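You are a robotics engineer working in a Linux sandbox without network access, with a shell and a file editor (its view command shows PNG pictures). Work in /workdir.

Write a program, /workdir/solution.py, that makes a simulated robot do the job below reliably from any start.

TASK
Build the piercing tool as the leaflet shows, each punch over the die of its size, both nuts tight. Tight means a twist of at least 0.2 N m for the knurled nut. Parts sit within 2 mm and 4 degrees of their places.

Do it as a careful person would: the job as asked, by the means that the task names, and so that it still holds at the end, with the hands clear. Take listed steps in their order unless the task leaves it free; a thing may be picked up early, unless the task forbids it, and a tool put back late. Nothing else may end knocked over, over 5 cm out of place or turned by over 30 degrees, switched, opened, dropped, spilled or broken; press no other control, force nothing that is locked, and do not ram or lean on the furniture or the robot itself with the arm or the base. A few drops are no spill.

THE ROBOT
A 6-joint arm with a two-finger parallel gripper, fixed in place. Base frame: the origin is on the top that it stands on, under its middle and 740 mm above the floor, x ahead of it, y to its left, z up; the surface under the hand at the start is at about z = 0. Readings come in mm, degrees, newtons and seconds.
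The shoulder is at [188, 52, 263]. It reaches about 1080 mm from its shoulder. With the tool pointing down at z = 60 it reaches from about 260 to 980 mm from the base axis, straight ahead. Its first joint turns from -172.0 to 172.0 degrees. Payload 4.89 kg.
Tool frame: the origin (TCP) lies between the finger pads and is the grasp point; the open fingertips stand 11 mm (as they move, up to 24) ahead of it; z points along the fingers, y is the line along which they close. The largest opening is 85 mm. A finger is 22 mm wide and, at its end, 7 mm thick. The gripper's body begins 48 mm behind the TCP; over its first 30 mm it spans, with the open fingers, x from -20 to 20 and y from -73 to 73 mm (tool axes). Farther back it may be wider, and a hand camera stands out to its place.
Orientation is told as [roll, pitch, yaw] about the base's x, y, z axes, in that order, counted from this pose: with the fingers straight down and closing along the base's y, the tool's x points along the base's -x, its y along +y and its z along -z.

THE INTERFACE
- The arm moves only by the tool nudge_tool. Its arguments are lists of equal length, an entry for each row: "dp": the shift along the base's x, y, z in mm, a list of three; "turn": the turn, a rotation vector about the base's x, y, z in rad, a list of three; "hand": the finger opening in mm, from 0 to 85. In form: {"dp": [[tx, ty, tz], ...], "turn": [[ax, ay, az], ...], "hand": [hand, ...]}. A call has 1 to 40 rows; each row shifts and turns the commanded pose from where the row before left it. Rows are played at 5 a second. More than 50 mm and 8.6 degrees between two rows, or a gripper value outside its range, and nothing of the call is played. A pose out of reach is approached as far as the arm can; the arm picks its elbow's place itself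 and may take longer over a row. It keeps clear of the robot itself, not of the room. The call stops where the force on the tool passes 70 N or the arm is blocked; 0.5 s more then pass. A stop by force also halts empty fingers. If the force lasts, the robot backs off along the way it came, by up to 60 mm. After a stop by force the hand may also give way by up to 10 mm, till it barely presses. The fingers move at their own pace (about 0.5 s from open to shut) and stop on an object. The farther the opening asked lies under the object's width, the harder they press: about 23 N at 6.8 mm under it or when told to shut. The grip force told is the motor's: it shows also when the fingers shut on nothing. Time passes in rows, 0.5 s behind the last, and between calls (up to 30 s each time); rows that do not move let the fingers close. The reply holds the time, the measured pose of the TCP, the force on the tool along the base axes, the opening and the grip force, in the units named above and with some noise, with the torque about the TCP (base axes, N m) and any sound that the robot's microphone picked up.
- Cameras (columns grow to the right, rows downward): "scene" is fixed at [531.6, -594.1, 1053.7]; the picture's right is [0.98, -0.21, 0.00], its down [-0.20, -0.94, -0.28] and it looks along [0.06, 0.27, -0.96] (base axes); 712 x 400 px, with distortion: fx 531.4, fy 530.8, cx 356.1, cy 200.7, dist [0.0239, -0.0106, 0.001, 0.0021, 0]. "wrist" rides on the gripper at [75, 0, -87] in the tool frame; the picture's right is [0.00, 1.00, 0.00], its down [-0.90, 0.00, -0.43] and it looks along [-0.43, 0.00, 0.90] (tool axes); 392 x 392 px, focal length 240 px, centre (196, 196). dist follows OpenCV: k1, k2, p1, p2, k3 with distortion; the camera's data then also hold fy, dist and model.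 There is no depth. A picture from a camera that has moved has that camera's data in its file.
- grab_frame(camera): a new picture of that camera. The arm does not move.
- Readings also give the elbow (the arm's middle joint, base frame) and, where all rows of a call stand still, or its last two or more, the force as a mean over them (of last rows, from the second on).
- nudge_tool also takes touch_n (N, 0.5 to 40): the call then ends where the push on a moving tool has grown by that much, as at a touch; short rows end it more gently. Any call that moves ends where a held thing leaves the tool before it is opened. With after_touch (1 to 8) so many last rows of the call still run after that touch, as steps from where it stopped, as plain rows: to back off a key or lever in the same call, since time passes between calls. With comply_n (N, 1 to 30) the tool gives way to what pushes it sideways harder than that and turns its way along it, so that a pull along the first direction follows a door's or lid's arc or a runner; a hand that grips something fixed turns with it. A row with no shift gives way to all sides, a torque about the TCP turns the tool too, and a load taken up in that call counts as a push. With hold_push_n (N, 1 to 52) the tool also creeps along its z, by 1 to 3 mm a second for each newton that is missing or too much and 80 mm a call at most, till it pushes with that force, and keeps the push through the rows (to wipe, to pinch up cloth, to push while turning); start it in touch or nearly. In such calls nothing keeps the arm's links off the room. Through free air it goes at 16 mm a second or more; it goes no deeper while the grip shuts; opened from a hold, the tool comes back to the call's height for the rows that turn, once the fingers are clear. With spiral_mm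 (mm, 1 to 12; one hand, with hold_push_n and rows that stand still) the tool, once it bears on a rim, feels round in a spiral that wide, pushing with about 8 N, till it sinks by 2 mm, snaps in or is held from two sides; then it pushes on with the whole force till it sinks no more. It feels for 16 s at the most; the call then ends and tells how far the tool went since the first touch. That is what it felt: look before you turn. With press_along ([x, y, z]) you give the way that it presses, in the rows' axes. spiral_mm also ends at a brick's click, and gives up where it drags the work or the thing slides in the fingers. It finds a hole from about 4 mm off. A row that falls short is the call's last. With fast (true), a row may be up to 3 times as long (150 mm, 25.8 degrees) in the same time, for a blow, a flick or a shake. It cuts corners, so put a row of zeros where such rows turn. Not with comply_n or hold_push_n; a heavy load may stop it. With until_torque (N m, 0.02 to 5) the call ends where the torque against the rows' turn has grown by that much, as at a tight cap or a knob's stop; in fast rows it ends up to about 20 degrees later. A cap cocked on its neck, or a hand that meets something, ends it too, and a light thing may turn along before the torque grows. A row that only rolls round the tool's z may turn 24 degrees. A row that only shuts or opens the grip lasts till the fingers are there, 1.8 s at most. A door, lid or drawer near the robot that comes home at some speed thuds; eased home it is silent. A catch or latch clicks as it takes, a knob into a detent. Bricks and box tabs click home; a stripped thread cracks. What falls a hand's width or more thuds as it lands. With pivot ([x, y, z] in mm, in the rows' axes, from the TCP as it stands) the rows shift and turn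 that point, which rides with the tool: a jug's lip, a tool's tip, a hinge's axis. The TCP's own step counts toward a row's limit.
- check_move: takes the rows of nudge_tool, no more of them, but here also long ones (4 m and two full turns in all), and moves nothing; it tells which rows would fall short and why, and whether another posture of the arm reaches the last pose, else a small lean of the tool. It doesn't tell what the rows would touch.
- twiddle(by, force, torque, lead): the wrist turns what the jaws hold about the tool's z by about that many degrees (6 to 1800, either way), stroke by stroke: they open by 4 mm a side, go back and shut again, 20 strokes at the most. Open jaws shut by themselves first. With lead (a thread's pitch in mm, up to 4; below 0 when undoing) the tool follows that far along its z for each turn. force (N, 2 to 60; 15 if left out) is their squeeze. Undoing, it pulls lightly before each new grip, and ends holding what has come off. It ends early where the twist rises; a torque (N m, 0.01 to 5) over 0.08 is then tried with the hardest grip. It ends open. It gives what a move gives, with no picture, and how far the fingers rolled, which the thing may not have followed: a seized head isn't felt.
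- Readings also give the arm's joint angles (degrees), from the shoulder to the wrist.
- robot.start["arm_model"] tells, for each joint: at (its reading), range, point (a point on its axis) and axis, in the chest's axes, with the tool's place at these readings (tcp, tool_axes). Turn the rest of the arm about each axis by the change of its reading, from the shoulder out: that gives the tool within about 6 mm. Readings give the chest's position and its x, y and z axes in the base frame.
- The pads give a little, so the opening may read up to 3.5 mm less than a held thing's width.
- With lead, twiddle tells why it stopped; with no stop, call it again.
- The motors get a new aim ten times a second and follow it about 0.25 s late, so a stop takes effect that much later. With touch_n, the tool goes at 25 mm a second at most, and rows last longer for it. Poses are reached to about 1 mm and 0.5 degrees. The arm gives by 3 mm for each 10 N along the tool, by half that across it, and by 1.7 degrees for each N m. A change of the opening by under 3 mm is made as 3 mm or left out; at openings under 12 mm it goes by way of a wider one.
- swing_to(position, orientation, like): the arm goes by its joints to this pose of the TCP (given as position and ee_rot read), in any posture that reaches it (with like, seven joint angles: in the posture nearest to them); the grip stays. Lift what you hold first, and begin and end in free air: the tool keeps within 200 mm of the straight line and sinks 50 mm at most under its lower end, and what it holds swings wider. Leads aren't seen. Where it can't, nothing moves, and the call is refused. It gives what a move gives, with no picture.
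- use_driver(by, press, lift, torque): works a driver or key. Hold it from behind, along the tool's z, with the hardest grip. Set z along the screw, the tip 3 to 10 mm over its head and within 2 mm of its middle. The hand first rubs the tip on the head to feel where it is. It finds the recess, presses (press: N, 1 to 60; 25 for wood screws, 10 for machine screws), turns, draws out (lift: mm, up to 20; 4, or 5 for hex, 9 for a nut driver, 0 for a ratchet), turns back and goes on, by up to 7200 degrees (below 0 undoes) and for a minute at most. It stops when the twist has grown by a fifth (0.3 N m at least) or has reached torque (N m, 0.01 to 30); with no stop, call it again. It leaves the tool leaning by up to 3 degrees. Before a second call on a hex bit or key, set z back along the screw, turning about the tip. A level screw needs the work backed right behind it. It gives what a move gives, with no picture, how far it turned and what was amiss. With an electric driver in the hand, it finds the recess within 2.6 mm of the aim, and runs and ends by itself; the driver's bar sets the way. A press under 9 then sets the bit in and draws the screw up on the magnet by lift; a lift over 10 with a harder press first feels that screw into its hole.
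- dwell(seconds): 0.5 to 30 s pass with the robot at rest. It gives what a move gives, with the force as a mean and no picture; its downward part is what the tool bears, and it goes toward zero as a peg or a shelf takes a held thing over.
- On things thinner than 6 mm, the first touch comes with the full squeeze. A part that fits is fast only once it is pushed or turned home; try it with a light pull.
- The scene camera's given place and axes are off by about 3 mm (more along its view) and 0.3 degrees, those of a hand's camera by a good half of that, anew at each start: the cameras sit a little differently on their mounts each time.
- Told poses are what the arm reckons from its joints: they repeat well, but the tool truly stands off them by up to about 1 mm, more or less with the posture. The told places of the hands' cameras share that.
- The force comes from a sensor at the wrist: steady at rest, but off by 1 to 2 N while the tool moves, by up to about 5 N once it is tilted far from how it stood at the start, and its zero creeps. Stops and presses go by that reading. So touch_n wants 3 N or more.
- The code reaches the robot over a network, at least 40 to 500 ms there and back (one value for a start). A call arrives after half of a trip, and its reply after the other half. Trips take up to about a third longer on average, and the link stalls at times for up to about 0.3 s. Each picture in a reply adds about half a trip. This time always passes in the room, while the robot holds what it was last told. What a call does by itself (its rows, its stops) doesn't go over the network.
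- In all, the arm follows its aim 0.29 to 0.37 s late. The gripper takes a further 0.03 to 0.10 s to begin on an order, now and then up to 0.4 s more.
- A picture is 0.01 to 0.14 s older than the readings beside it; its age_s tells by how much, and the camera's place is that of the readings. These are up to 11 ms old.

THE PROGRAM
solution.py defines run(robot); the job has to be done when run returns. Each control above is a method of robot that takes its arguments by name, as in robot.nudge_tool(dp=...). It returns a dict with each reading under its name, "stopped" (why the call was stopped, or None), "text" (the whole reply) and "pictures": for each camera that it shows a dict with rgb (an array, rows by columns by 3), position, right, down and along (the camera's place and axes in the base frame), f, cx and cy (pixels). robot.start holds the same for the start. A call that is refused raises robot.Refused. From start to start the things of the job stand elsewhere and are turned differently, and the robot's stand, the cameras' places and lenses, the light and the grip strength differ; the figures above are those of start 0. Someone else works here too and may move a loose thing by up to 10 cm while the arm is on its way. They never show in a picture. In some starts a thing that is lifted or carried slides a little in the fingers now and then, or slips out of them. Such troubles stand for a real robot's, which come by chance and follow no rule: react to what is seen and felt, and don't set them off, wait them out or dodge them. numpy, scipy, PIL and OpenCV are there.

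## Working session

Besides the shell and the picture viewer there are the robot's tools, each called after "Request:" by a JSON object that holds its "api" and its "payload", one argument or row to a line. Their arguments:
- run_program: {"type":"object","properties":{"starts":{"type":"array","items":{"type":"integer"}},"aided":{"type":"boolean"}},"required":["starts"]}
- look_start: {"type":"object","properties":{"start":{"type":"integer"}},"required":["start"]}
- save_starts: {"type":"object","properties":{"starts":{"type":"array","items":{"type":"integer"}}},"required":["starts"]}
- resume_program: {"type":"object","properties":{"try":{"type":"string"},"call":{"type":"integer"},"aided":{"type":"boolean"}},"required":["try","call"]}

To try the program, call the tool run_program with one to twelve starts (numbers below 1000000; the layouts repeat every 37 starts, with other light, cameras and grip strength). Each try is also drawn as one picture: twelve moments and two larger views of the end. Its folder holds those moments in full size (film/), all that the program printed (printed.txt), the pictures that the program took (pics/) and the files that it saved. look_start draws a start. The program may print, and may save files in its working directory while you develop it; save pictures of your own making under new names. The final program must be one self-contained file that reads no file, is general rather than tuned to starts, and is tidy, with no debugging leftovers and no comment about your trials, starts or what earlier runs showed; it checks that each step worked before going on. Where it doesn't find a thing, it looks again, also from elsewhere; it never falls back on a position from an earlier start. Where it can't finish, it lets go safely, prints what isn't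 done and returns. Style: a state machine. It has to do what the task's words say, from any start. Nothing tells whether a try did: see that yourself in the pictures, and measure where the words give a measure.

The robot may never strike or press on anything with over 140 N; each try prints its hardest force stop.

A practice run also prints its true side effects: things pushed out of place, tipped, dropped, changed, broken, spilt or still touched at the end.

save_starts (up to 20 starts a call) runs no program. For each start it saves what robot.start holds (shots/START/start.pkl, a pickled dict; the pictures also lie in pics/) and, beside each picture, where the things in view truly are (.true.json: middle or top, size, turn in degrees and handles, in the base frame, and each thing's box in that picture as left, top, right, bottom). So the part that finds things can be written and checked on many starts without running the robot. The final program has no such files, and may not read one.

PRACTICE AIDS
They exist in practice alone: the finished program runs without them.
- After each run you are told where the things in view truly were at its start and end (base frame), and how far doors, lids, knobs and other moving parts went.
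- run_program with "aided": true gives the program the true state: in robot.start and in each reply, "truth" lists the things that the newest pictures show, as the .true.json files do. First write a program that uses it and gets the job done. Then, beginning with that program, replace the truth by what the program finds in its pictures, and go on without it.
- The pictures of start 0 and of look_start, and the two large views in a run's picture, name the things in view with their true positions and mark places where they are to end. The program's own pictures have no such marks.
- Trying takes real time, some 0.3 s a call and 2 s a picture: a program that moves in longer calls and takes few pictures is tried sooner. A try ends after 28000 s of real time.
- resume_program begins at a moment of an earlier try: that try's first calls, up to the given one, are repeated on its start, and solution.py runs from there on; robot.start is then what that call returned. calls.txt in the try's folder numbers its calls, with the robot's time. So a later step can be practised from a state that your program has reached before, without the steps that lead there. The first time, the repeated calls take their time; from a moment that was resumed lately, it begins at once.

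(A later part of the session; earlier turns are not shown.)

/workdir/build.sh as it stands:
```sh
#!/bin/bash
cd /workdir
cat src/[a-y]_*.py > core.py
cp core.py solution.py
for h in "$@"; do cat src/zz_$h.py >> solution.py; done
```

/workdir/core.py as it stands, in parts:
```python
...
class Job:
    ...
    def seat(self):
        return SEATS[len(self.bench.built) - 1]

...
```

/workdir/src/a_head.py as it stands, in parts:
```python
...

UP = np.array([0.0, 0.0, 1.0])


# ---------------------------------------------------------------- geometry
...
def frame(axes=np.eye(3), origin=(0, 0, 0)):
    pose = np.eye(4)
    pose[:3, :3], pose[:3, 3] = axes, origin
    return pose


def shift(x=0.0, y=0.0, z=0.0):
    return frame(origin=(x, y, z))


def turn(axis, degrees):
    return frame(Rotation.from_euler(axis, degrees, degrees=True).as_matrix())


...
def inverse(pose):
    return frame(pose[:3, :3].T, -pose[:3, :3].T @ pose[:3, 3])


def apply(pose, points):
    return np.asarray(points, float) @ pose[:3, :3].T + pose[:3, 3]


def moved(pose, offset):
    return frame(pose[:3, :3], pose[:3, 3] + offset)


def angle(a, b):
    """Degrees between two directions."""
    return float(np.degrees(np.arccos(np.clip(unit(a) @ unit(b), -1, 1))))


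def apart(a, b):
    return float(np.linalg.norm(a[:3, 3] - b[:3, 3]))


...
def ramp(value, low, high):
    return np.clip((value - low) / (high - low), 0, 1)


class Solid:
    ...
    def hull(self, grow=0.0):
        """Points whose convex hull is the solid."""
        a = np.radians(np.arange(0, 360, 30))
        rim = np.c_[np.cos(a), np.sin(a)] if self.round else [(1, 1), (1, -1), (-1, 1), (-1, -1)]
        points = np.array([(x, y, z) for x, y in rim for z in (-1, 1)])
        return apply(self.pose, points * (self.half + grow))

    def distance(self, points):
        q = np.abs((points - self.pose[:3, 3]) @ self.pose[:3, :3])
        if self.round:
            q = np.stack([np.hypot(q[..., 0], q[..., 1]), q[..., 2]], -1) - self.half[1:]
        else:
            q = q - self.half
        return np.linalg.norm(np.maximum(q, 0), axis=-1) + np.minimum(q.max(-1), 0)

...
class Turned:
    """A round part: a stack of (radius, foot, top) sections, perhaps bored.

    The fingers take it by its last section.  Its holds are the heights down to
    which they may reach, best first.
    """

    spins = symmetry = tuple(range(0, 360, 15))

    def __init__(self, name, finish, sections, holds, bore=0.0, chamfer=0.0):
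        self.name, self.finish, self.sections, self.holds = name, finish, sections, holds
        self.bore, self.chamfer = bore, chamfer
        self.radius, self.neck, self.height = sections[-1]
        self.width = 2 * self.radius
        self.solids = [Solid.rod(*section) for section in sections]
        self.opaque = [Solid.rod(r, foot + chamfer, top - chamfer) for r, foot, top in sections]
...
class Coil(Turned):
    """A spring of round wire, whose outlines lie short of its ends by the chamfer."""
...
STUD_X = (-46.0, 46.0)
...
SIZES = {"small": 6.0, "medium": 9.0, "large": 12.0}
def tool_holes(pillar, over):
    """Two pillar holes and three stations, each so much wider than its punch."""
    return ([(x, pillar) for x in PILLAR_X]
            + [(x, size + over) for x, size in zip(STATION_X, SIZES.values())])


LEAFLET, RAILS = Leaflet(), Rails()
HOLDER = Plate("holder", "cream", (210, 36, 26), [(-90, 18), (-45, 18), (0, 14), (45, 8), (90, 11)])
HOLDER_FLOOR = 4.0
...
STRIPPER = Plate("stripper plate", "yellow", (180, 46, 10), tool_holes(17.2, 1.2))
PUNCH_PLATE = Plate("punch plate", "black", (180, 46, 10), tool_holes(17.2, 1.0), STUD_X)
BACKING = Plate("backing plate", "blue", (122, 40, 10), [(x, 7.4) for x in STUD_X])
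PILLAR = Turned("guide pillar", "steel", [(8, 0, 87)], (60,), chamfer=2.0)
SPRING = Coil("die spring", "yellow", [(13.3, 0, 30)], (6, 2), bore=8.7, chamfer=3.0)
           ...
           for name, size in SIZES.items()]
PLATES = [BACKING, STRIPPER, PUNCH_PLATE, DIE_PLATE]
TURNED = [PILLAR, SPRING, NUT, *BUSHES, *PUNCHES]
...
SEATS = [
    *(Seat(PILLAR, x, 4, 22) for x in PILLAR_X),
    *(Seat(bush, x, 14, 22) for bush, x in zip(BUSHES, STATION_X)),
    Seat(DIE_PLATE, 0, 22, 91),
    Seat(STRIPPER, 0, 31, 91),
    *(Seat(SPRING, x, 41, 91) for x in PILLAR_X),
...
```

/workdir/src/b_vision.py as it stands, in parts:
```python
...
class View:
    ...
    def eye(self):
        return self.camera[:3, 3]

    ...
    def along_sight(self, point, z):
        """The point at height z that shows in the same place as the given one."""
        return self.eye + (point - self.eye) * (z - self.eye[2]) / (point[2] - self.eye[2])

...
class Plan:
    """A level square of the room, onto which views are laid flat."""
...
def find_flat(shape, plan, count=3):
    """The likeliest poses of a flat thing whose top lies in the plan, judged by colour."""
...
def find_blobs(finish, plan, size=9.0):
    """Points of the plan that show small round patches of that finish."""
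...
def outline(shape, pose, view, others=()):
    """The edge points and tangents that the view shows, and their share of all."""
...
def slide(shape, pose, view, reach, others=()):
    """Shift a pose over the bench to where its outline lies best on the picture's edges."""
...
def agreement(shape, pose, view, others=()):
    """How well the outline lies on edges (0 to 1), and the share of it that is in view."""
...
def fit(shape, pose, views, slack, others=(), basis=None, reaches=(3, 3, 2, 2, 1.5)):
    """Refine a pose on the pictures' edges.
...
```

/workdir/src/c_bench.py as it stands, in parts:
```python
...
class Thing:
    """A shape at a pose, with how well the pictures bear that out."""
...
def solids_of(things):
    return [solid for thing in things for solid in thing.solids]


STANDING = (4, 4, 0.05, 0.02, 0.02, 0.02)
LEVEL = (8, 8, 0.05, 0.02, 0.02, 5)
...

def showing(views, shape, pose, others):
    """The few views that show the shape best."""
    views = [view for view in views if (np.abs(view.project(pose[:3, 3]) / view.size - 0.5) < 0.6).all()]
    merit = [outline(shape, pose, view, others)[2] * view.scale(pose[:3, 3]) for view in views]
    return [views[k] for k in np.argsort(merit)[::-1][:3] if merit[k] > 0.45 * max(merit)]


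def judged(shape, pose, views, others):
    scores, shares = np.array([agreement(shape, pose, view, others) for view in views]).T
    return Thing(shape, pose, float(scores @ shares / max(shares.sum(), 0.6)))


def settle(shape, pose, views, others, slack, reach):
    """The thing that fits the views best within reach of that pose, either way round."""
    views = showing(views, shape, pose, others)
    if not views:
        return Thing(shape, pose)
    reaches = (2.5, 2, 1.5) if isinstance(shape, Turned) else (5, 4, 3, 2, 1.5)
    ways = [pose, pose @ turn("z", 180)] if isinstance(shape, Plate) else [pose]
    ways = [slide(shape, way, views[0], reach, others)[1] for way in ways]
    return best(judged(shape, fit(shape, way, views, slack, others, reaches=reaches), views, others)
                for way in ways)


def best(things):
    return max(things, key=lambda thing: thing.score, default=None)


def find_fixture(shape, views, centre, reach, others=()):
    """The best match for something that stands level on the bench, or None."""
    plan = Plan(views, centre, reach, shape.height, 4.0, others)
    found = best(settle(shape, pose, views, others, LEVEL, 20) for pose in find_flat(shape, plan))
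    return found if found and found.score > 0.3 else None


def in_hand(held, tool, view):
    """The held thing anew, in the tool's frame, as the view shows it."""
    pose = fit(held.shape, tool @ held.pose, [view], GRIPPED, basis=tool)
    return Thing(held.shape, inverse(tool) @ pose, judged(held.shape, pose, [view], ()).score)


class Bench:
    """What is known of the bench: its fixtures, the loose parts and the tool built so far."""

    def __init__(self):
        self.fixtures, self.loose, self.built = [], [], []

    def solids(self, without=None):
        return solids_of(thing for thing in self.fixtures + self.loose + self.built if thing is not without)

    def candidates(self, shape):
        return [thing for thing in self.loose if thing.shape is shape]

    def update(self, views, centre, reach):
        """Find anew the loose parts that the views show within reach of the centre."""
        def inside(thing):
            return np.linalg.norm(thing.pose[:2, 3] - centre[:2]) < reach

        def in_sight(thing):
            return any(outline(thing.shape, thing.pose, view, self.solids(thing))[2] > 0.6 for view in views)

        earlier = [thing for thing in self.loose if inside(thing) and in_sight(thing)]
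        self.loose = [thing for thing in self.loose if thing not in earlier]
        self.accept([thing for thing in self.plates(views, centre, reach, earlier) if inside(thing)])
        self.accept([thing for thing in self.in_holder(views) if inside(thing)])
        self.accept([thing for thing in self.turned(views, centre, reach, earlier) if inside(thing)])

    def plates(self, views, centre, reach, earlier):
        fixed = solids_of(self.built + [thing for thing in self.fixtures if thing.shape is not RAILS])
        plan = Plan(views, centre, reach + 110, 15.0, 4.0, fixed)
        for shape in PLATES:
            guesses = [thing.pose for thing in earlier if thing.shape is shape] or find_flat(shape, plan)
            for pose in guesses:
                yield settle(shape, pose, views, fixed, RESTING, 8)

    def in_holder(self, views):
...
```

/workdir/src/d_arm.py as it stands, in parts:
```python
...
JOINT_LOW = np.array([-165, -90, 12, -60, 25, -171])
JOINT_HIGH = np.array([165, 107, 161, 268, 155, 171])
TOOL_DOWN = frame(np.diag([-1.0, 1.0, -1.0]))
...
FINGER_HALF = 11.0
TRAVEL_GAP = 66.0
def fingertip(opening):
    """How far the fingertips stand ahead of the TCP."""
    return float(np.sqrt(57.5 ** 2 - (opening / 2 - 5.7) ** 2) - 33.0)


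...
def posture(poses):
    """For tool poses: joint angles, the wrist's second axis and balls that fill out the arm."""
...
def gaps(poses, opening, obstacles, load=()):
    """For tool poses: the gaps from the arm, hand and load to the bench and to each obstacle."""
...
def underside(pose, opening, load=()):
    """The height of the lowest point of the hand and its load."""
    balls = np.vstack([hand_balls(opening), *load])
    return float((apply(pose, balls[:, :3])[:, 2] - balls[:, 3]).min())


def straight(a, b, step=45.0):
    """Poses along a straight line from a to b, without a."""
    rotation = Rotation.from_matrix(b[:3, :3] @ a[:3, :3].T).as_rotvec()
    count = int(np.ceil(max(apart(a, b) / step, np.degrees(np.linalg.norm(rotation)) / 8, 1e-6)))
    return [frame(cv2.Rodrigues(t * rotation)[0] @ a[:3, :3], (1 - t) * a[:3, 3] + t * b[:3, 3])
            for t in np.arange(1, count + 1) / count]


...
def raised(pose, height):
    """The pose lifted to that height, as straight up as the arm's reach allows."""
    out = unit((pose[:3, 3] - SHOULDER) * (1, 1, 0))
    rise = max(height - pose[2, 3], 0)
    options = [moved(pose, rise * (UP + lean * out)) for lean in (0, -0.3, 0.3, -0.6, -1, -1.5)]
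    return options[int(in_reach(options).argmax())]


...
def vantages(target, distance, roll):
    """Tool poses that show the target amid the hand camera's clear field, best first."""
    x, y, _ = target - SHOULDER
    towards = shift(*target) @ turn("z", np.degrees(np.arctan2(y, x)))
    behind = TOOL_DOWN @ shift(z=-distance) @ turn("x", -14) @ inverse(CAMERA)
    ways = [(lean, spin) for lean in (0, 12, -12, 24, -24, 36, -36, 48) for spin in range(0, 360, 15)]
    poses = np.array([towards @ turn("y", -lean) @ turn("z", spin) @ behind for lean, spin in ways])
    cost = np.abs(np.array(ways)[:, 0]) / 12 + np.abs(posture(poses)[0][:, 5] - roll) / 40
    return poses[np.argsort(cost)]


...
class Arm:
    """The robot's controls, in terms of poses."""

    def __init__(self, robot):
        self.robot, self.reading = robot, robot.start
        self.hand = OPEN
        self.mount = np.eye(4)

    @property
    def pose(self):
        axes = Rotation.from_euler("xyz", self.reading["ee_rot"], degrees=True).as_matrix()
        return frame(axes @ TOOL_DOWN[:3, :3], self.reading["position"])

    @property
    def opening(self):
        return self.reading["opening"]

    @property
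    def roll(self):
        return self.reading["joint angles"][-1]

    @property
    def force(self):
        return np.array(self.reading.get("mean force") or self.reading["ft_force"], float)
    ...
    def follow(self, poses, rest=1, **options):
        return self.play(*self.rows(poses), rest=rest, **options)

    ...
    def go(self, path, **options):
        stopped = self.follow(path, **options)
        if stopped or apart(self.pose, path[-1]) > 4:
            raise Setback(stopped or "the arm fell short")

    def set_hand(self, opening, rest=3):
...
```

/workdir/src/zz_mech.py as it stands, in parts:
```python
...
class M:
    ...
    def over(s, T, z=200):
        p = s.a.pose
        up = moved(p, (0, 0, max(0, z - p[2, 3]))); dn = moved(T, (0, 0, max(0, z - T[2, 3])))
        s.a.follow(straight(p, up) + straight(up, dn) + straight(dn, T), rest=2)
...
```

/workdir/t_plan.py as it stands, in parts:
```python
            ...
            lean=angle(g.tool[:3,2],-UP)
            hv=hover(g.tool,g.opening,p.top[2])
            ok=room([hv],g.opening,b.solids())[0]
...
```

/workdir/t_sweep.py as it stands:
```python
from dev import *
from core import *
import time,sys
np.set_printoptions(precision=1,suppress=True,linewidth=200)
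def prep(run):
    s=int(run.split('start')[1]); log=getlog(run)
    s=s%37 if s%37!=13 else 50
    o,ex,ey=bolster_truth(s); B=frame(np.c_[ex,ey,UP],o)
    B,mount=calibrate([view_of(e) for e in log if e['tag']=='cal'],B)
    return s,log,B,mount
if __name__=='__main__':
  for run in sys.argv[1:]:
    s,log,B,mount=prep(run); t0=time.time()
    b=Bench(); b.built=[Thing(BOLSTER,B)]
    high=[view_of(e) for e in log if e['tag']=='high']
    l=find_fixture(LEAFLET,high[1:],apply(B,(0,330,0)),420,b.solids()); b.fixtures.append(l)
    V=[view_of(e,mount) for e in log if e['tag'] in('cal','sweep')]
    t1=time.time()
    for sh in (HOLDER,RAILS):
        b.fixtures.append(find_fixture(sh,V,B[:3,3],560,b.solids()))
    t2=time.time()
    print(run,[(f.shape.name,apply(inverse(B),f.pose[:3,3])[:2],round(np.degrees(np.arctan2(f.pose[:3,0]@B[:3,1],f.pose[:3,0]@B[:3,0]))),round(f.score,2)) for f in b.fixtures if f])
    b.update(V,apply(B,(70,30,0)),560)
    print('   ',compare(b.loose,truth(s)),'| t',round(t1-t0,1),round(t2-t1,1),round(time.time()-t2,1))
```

```bash
cd /workdir && python3 - <<'EOF'
p='src/a_head.py'; s=open(p).read()
old=s[s.index('PILLAR = Turned('):s.index('PLATES = [')]
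new='''PILLAR = Turned("guide pillar", "steel", [(8, 0, 87)], (60, 36), chamfer=2.0)
SPRING = Coil("die spring", "yellow", [(13.3, 0, 30)], (6, 2), bore=8.7, chamfer=3.0)
NUT = Turned("knurled nut", "yellow", [(7, 0, 6), (12.5, 6, 18)], (7, 2), bore=3.0)
BUSHES = [Turned(f"{name} die bush", "steel", [(size / 2 + 4, 0, 17)], (9.5, 1.5), size / 2 + 0.2, 0.85)
          for name, size in SIZES.items()]
PUNCHES = [Turned(f"{name} punch", "steel", [(size / 2, 0, 45), (size / 2 + 3, 45, 53)], (46.2, 42, 33.5), chamfer=0.6)
           for name, size in SIZES.items()]
'''
s=s.replace(old,new)
s=s.replace('tool_holes(17.2, 1.0), STUD_X)','tool_holes(17.2, 1.0), STUD_X, bevel=0.6)')
s=s.replace('''def angle(a, b):''','''def spun(pose, spins):
    return [pose @ turn("z", spin) for spin in spins]


def angle(a, b):''')
s=s.replace('''UP = np.array([0.0, 0.0, 1.0])
''','''UP = np.array([0.0, 0.0, 1.0])
ALL_ROUND = tuple(range(0, 360, 15))
''').replace("spins = symmetry = tuple(range(0, 360, 15))","spins = symmetry = ALL_ROUND")
open(p,'w').write(s)

p='src/c_bench.py'; s=open(p).read()
s=s.replace('''    @property
    def top(self):
        return apply(self.pose, (0, 0, self.shape.height))
''','''    @property
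    def middle(self):
        return apply(self.pose, (0, 0, self.shape.height / 2))

    @property
    def ceiling(self):
        return max(solid.hull()[:, 2].max() for solid in self.solids)
''')
old=s[s.index("STANDING = "):s.index("def showing(")]
new='''# How far a pose may be off, along (mm) and about (degrees) its three axes
LEVEL = (6, 6, 0.05, 0.02, 0.02, 5)
RESTING = (6, 6, 5, 6, 3, 5)
SEATED = (1.0, 1.0, 0.1, 0.05, 0.05, 0.4)
GRIPPED = (0.15, 0.15, 0.4, 0.05, 0.6, 0.05)
SLID = (1.0, 0.15, 2.0, 0.05, 3.0, 0.05)
FOUND = 0.42


'''
s=s.replace(old,new)
old=s[s.index("def settle("):s.index("def best(")]
new='''def settle(shape, pose, views, others, slack, reach):
    """The thing that fits the views best within reach of that pose, either way round."""
    views = showing(views, shape, pose, others)
    if not views:
        return Thing(shape, pose)
    ways = spun(pose, (0, 180) if isinstance(shape, Plate) else (0,))
    ways = [slide(shape, way, views[0], reach, others)[1] for way in ways]
    if isinstance(shape, Turned):
        basis = shift(*Thing(shape, ways[0]).middle)
        ways = [fit(shape, ways[0], views, slack, others, basis, (2.5, 2, 1.5))]
    else:
        ways = [fit(shape, way, views, slack, others, reaches=(5, 4, 3, 2, 1.5)) for way in ways]
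    return best(judged(shape, way, views, others) for way in ways)


'''
s=s.replace(old,new)
s=s.replace("found.score > 0.3 else None","found.score > FOUND else None")
old=s[s.index("def in_hand("):]
new='''def in_hand(held, tool, view):
    """The held thing anew, in the tool's frame: as it was gripped, unless the view shows that it slid."""
    def refined(pose, slack):
        return judged(held.shape, fit(held.shape, pose, [view], slack, basis=tool), [view], ())

    pad = shift(z=fingertip(held.shape.width) - 6)
    slides = [(sink, tilt) for sink in np.arange(-4, 15, 1.5) for tilt in range(-12, 13, 3)]
    slides += [(sink, side * tilt) for sink in (-3, 0, 3) for side in (-1, 1) for tilt in range(15, 100, 4)]
    guesses = [moved(tool @ pad @ turn("y", tilt) @ inverse(pad) @ held.pose, -sink * UP) for sink, tilt in slides]
    guesses.sort(key=lambda pose: -agreement(held.shape, pose, view)[0])
    kept, slid = refined(tool @ held.pose, GRIPPED), best(refined(pose, SLID) for pose in guesses[:4])
    found = slid if slid.score > max(kept.score + 0.1, FOUND) else kept
    return Thing(held.shape, inverse(tool) @ found.pose, found.score)


def fallen(shape, spot, view, others):
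    """The likeliest poses of a round part that lies, or stands on its head, with its top near the spot."""
    end = apply(shape.lying, (0, 0, shape.height - 8))
    spot = view.along_sight(spot, end[2])
    guesses = [shift(*spot) @ turn("z", yaw) @ shift(*-end) @ shape.lying
               for yaw in np.arange(0, 360, 15 if shape.height < 40 else 7.5)]
    matches = sorted((slide(shape, guess, view, 10, others) for guess in guesses), key=lambda match: -match[0])
    poses = [pose for _, pose in matches[:3]]
    if shape.neck:
        poses.append(shift(*view.along_sight(spot, 7)[:2]) @ shape.flipped)
    return poses


class Bench:
    """What is known of the bench: its fixtures, the loose parts and the tool built so far."""

    def __init__(self):
        self.fixtures, self.loose, self.built = [], [], []

    def solids(self, without=None):
        return solids_of(thing for thing in self.fixtures + self.loose + self.built if thing is not without)

    def candidates(self, shape):
        return [thing for thing in self.loose if thing.shape is shape]

    def update(self, views, centre, reach, sought=None):
        """Find anew the loose parts within reach of the centre; the sought one may have fallen over."""
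        def inside(thing):
            return np.linalg.norm(thing.middle[:2] - centre[:2]) < reach

        def in_sight(thing):
            return any(outline(thing.shape, thing.pose, view, self.solids(thing))[2] > 0.6 for view in views)

        earlier = [thing for thing in self.loose if inside(thing) and (thing.shape is sought or in_sight(thing))]
        self.loose = [thing for thing in self.loose if thing not in earlier]
        for matches in (self.plates(views, centre, reach, earlier), self.in_holder(views),
                        self.turned(views, centre, reach, earlier, sought)):
            self.accept(list(filter(inside, matches)), views)

    def plates(self, views, centre, reach, earlier):
        fixed = solids_of(self.built + [thing for thing in self.fixtures if thing.shape is not RAILS])
        plan = Plan(views, centre, reach + 110, 15.0, 4.0, fixed)
        for shape in PLATES:
            if self.wanted(shape):
                for pose in [thing.pose for thing in earlier if thing.shape is shape] + find_flat(shape, plan):
                    yield settle(shape, pose, views, fixed, RESTING, 8)

    def in_holder(self, views):
        for holder in self.fixtures:
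            for x, diameter in HOLDER.holes * (holder.shape is HOLDER):
                for shape in filter(self.wanted, (PILLAR, *PUNCHES)):
                    if 0 < diameter - 2 * shape.sections[0][0] < 3:
                        pose = shift(*apply(holder.pose, (x, 0, HOLDER_FLOOR)))
                        yield settle(shape, pose, views, self.solids(), LEVEL, 2)

    def turned(self, views, centre, reach, earlier, sought):
        known = self.solids()
        guesses = [(thing.shape, thing.pose) for thing in earlier if thing.shape in TURNED]
        for view in views:
            plan = Plan([view], view.along_sight(view.eye + view.camera[:3, 2], 15), 330, 15.0, 2.0, known)
            for finish in ("steel", "yellow"):
                for blob in find_blobs(finish, plan):
                    for shape in (shape for shape in TURNED if shape.finish == finish and self.wanted(shape)):
                        pose = shift(*view.along_sight(blob, 0.9 * shape.height)[:2])
                        if not any(other is shape and apart(guess, pose) < 5 for other, guess in guesses):
                            guesses.append((shape, pose))
                        if shape is sought and np.linalg.norm(blob[:2] - centre[:2]) < reach + 30:
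                            guesses += [(shape, pose) for pose in fallen(shape, blob, view, known)]
        for shape, pose in guesses:
            if np.linalg.norm(Thing(shape, pose).middle[:2] - centre[:2]) < reach + 10:
                yield settle(shape, pose, views, known, LEVEL, 7)

    def wanted(self, shape):
        """How many parts of that shape are still to be built in."""
        return sum(seat.shape is shape for seat in SEATS[len(self.built) - 1:])

    def accept(self, things, views):
        """Take in the best matches that lie neither in nor behind others; spare ones have to be sure."""
        for thing in sorted(things, key=lambda thing: -thing.score):
            need = FOUND if len(self.candidates(thing.shape)) < self.wanted(thing.shape) else FOUND + 0.12
            others = solids_of(self.loose)
            if thing.score > need and all(solid.distance(thing.middle) > 5 for solid in others):
                shown = showing(views, thing.shape, thing.pose, others)
                if shown and judged(thing.shape, thing.pose, shown, others).score > 0.8 * need:
                    self.loose.append(thing)
'''
s=s.replace(old,new)
open(p,'w').write(s)

p='src/d_arm.py'; s=open(p).read()
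s=s.replace('''        stopped = self.follow(path, **options)
        if stopped or''','''        stopped = self.follow(path, **options)
        if not stopped and 1.5 < apart(self.pose, path[-1]) < 15:
            stopped = self.follow(straight(self.pose, path[-1]), **options)
        if stopped or''')
s=s.replace("for spin in range(0, 360, 15)]","for spin in ALL_ROUND]")
open(p,'w').write(s)
EOF
cat > src/e_grips.py <<'EOF'


# ---------------------------------------------------------------- grips

LEANS = (0, 10, -10, 20, -20, 30, -30, 38, -38, 45, -45, 55, -55)
WIDE, NARROW = 14.0, 8.0


@dataclass
class Grip:
    """Where the tool takes a part, how that then lies in its frame, and whether it can be seated so."""

    tool: np.ndarray
    held: np.ndarray
    opening: float
    direct: bool
    cost: float


def grip_frame(shape, hold, lean, depth=np.inf):
    """The leaning tool in a part's frame.

    The fingers' lowest corner is at the hold, and their leading one at most the depth past the axis.
    """
    corner = FINGER_HALF * (np.cos(np.radians(lean)) + abs(np.sin(np.radians(lean))))
    return (shift(np.sign(lean) * max(corner - depth, 0), 0, hold + corner) @ turn("y", lean) @ TOOL_DOWN
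            @ shift(z=FINGER_HALF - fingertip(shape.width)))


def purchase(shape, tool):
    """How many mm of a round part the pads bear on, for a tool pose in its frame."""
    heights = np.arange(shape.neck, shape.height - min(shape.chamfer, 1), 0.25)
    x, _, z = apply(inverse(tool), heights[:, None] * UP).T
    return 0.25 * np.sum((np.abs(x) < FINGER_HALF) & (np.abs(z - fingertip(shape.width) + 18) < 18))


def grip_frames(part, lean):
    """The tool poses in a part's frame that give a firm hold with that lean, and what speaks against them."""
    shape = part.shape
    if isinstance(shape, Plate):
        return [(spin @ grip_frame(shape, hold, lean), rank)
                for rank, hold in enumerate(shape.holds) for spin in spun(np.eye(4), shape.spins)]
    way, holds = (shape.flipped, (1.5,)) if part.pose[2, 2] < -0.7 else (np.eye(4), shape.holds)
    depths = (np.inf, shape.radius - 1.3) if abs(lean) > 25 else (np.inf,)
    frames = [(way @ grip_frame(shape, hold, lean, depth), rank + 2 * shallow)
              for rank, hold in enumerate(holds) for shallow, depth in enumerate(depths)]
    return [(tool, cost + max(7 - purchase(shape, tool), 0)) for tool, cost in frames if purchase(shape, tool) > 3]


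def rests(shape):
    """The ways in which a part may be set down, upright first."""
    return [np.eye(4)] + (spun(shape.lying, (0, 180)) if isinstance(shape, Turned) else [])


def load_of(thing):
    """Points (as balls without radius) that fill out a thing."""
    grids = [apply(solid.pose, np.stack(np.meshgrid(
        *(np.linspace(-half, half, int(half / 8) + 2) for half in solid.half)), -1).reshape(-1, 3))
        for solid in thing.solids]
    return [np.c_[grid, np.zeros(len(grid))] for grid in grids]


def drawbacks(poses, opening, obstacles, roll=None):
    """What speaks against tool poses that are reached from above; infinite where they don't fit."""
    poses = np.reshape(poses, (-1, 4, 4))
    cost = np.zeros(len(poses))
    for rise in (0, 12, 30):
        fits = np.isfinite(cost)
        table = gaps(shift(z=rise) @ poses[fits], opening, obstacles)
        cost[fits] += np.where(table.min(1) > 0.8, (np.maximum(7 - table, 0) ** 2).sum(1) / 15, np.inf)
    joints = posture(poses)[0]
    margin = np.minimum(joints - JOINT_LOW, JOINT_HIGH - joints).min(1)
    return cost + 4 * ramp(-margin, -18, 0) + (0 if roll is None else np.abs(joints[:, 5] - roll) / 150)


def placings(held, places, obstacles, roll=None):
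    """Those of the places where a held thing can be put, with their costs, best first."""
    costs = drawbacks([place @ inverse(held.pose) for place in places], held.shape.width + NARROW, obstacles, roll)
    return [(places[k], costs[k]) for k in np.argsort(costs) if np.isfinite(costs[k])]


def seatings(held, place, obstacles, roll=None):
    """The placings at a seat.  A nut needs a straight grip, as the hand turns about its own axis."""
    if held.shape is NUT and (angle(held.pose[:3, 2], -UP) > 4 or np.hypot(*held.pose[:2, 3]) > 2.5):
        return []
    return placings(held, spun(place, held.shape.symmetry), obstacles, roll)


def onward_cost(part, held, place, obstacles):
    """Whether a part held so can be seated, and the cost of that or of first setting it down better."""
    ways = seatings(held, place, obstacles)
    if ways:
        return True, ways[0][1]
    stands, *lies = (underside(rest @ inverse(held.pose), part.shape.width) > 1 for rest in rests(part.shape))
    return False, 25 if stands else 50 if any(lies) and part.pose[2, 2] < -0.7 else np.inf


def grips(part, place, obstacles, roll):
    """The ways to take a part that is to go to that place, best first."""
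    shape, found = part.shape, []
    spins = np.array(spun(part.pose, shape.spins if isinstance(shape, Turned) else (0,)))
    spins = spins[np.abs(spins[:, 2, 1]) < (0.1 if isinstance(shape, Turned) else 1)]
    for lean in LEANS:
        if sum(grip.direct and grip.cost < abs(lean) / 8 + 3 for grip in found) >= 2:
            break
        for tool, cost in grip_frames(part, lean):
            wide, narrow = (drawbacks(spins @ tool, shape.width + gap, obstacles + part.solids, roll)
                            for gap in (WIDE, NARROW))
            costs = np.minimum(wide, narrow + 1) + abs(lean) / 8 + cost
            if np.isfinite(costs).any():
                direct, onward = onward_cost(part, Thing(shape, inverse(tool)), place, obstacles)
                openings = shape.width + np.where(wide < narrow + 1, WIDE, NARROW)
                found += [Grip(spins[k] @ tool, inverse(tool), openings[k], direct, costs[k] + onward)
                          for k in np.flatnonzero(np.isfinite(costs + onward))]
    return sorted(found, key=lambda grip: grip.cost)


def hover(tool, opening, height):
    """The pose over a grip from which the hand, clear of that height, looks at the part."""
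    return raised(tool, tool[2, 3] + max(TRAVEL_GAP, height + 22) - underside(tool, opening))
EOF
./build.sh; sed -i 's/p.top\[2\]/p.ceiling/' t_plan.py; python3 t_plan.py 0 5 16 23 32 50; python3 t_sweep.py 012_start{0,2,5,14,28,50} | cut -c1-260
```

```text
0 0 0 7/L20 2 2 2 1 0 0 3 3 3 3 1 0 0 t4
5 0 0 2 2 [NONE large die bush [ 970. -479.    0.]] 4/L20 11/L38 0 3/L20 1 3 [NONE medium punch [1030. -383.    0.]] 3 1 0 28/L20[STAGE knurled nut] t7
16 0 0 2 [NONE medium die bush [1062. -221.    0.]] 5/L10 4 1 0 2/L10 3 3 3 3 1 0 4 t3
23 0 0 2 13/L38 2 4 1 0 0 2 3 3 3 1 0 0 t4
32 0 1 2 2 2 1 3 0 8/L45[hover -8] 0 6 3 3 1 0 3 t5
50 2 3 8/L38 3 11/L45[hover -0] 1 0 0 0 0 9/L45 5 3 0 2 2 t6
012_start0 [('leaflet', array([ 95.4, 221.9]), -1, 0.68), ('holder', array([290.4,  90.3]), 0, 0.6), ('rails', array([-280. ,   -5.4]), 90, 0.44)]
    0.60 0.62 0.74 0.72 0.73 0.82 0.79 0.73 0.79 0.72 0.57 0.66 0.67 0.86 0.67 0.66 | t 1.1 1.2 10.4
012_start2 [('leaflet', array([ 47. , 231.9]), 5, 0.86), ('holder', array([290.2,  90.1]), 0, 0.57), ('rails', array([-279.9,   -5. ]), 90, 0.6)]
    0.61 0.59 0.73 0.71 0.69 0.77 0.80 0.81 0.66 0.63 0.55 0.67 0.59 [BAD backing plate as backing plate e0.4 0.86 dyaw 0 tilt 3/0 dz 0.6] 0.68 0.69 | t 1.2 1.2 11.6
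012_start5 [('leaflet', array([-89.4, 216.2]), 8, 0.76), ('holder', array([289.7,  90.9]), 0, 0.63), ('rails', array([-279.5,    6.8]), 90, 0.59)]
    0.62 0.59 0.68 0.71 0.76 0.84 0.77 0.77 0.76 0.78 0.56 0.65 0.70 0.89 0.66 0.67 | t 1.0 1.2 14.5
012_start14 [('leaflet', array([-39.5, 243.5]), 2, 0.74), ('holder', array([290.2,  90.3]), 0, 0.61), ('rails', array([-280.1,   -5.4]), 90, 0.45)]
    0.54 0.52 0.66 0.67 0.60 0.72 0.70 0.82 0.71 0.66 0.57 0.63 0.65 0.74 0.68 0.66 | t 1.1 1.1 9.6
012_start28 [('leaflet', array([-66.2, 226.3]), 4, 0.74), ('holder', array([290.6,  90.2]), 0, 0.57), ('rails', array([-280. ,   -6.1]), 90, 0.5)]
    0.64 0.63 0.67 0.65 0.66 0.73 0.77 0.67 0.71 [BAD punch plate as punch plate e0.6 0.63 dyaw 0 tilt 6/6 dz -3.2] 0.57 0.61 0.60 0.84 0.75 0.69 | t 1.1 1.1 13.6
012_start50 [('leaflet', array([ 55.5, 245. ]), 10, 0.79), ('holder', array([290.5,  89.8]), 0, 0.56)]Traceback (most recent call last):
  File "/workdir/t_sweep.py", line 23, in <module>
    b.update(V,apply(B,(70,30,0)),560)
    ~~~~~~~~^^^^^^^^^^^^^^^^^^^^^^^^^^
  File "/workdir/core.py", line 728, in update
    self.accept(list(filter(inside, matches)), views)
                ~~~~^^^^^^^^^^^^^^^^^^^^^^^^^
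  File "/workdir/core.py", line 731, in plates
    fixed = solids_of(self.built + [thing for thing in self.fixtures if thing.shape is not RAILS])
                                                                        ^^^^^^^^^^^
AttributeError: 'NoneType' object has no attribute 'shape'
```

```bash
cd /workdir && ls && wc -l src/*.py && cat build.sh
```

```text
base_dev.py
build.sh
core.py
dev.py
pics
runs
shots
solution.py
src
start0
t_bars.py
t_cal.py
t_fix.py
t_held.py
t_leaf.py
t_leaf2.py
t_look.py
t_lying.py
t_plan.py
t_sweep.py
t_tune.py
t_why.py
tmp
  316 src/a_head.py
  283 src/b_vision.py
  176 src/c_bench.py
  278 src/d_arm.py
  120 src/e_grips.py
  345 src/f_job.py
   69 src/zz_dev.py
   25 src/zz_far.py
   84 src/zz_mech.py
   56 src/zz_survey.py
 1752 total
#!/bin/bash
cd /workdir
cat src/[a-y]_*.py > core.py
cp core.py solution.py
for h in "$@"; do cat src/zz_$h.py >> solution.py; done
```

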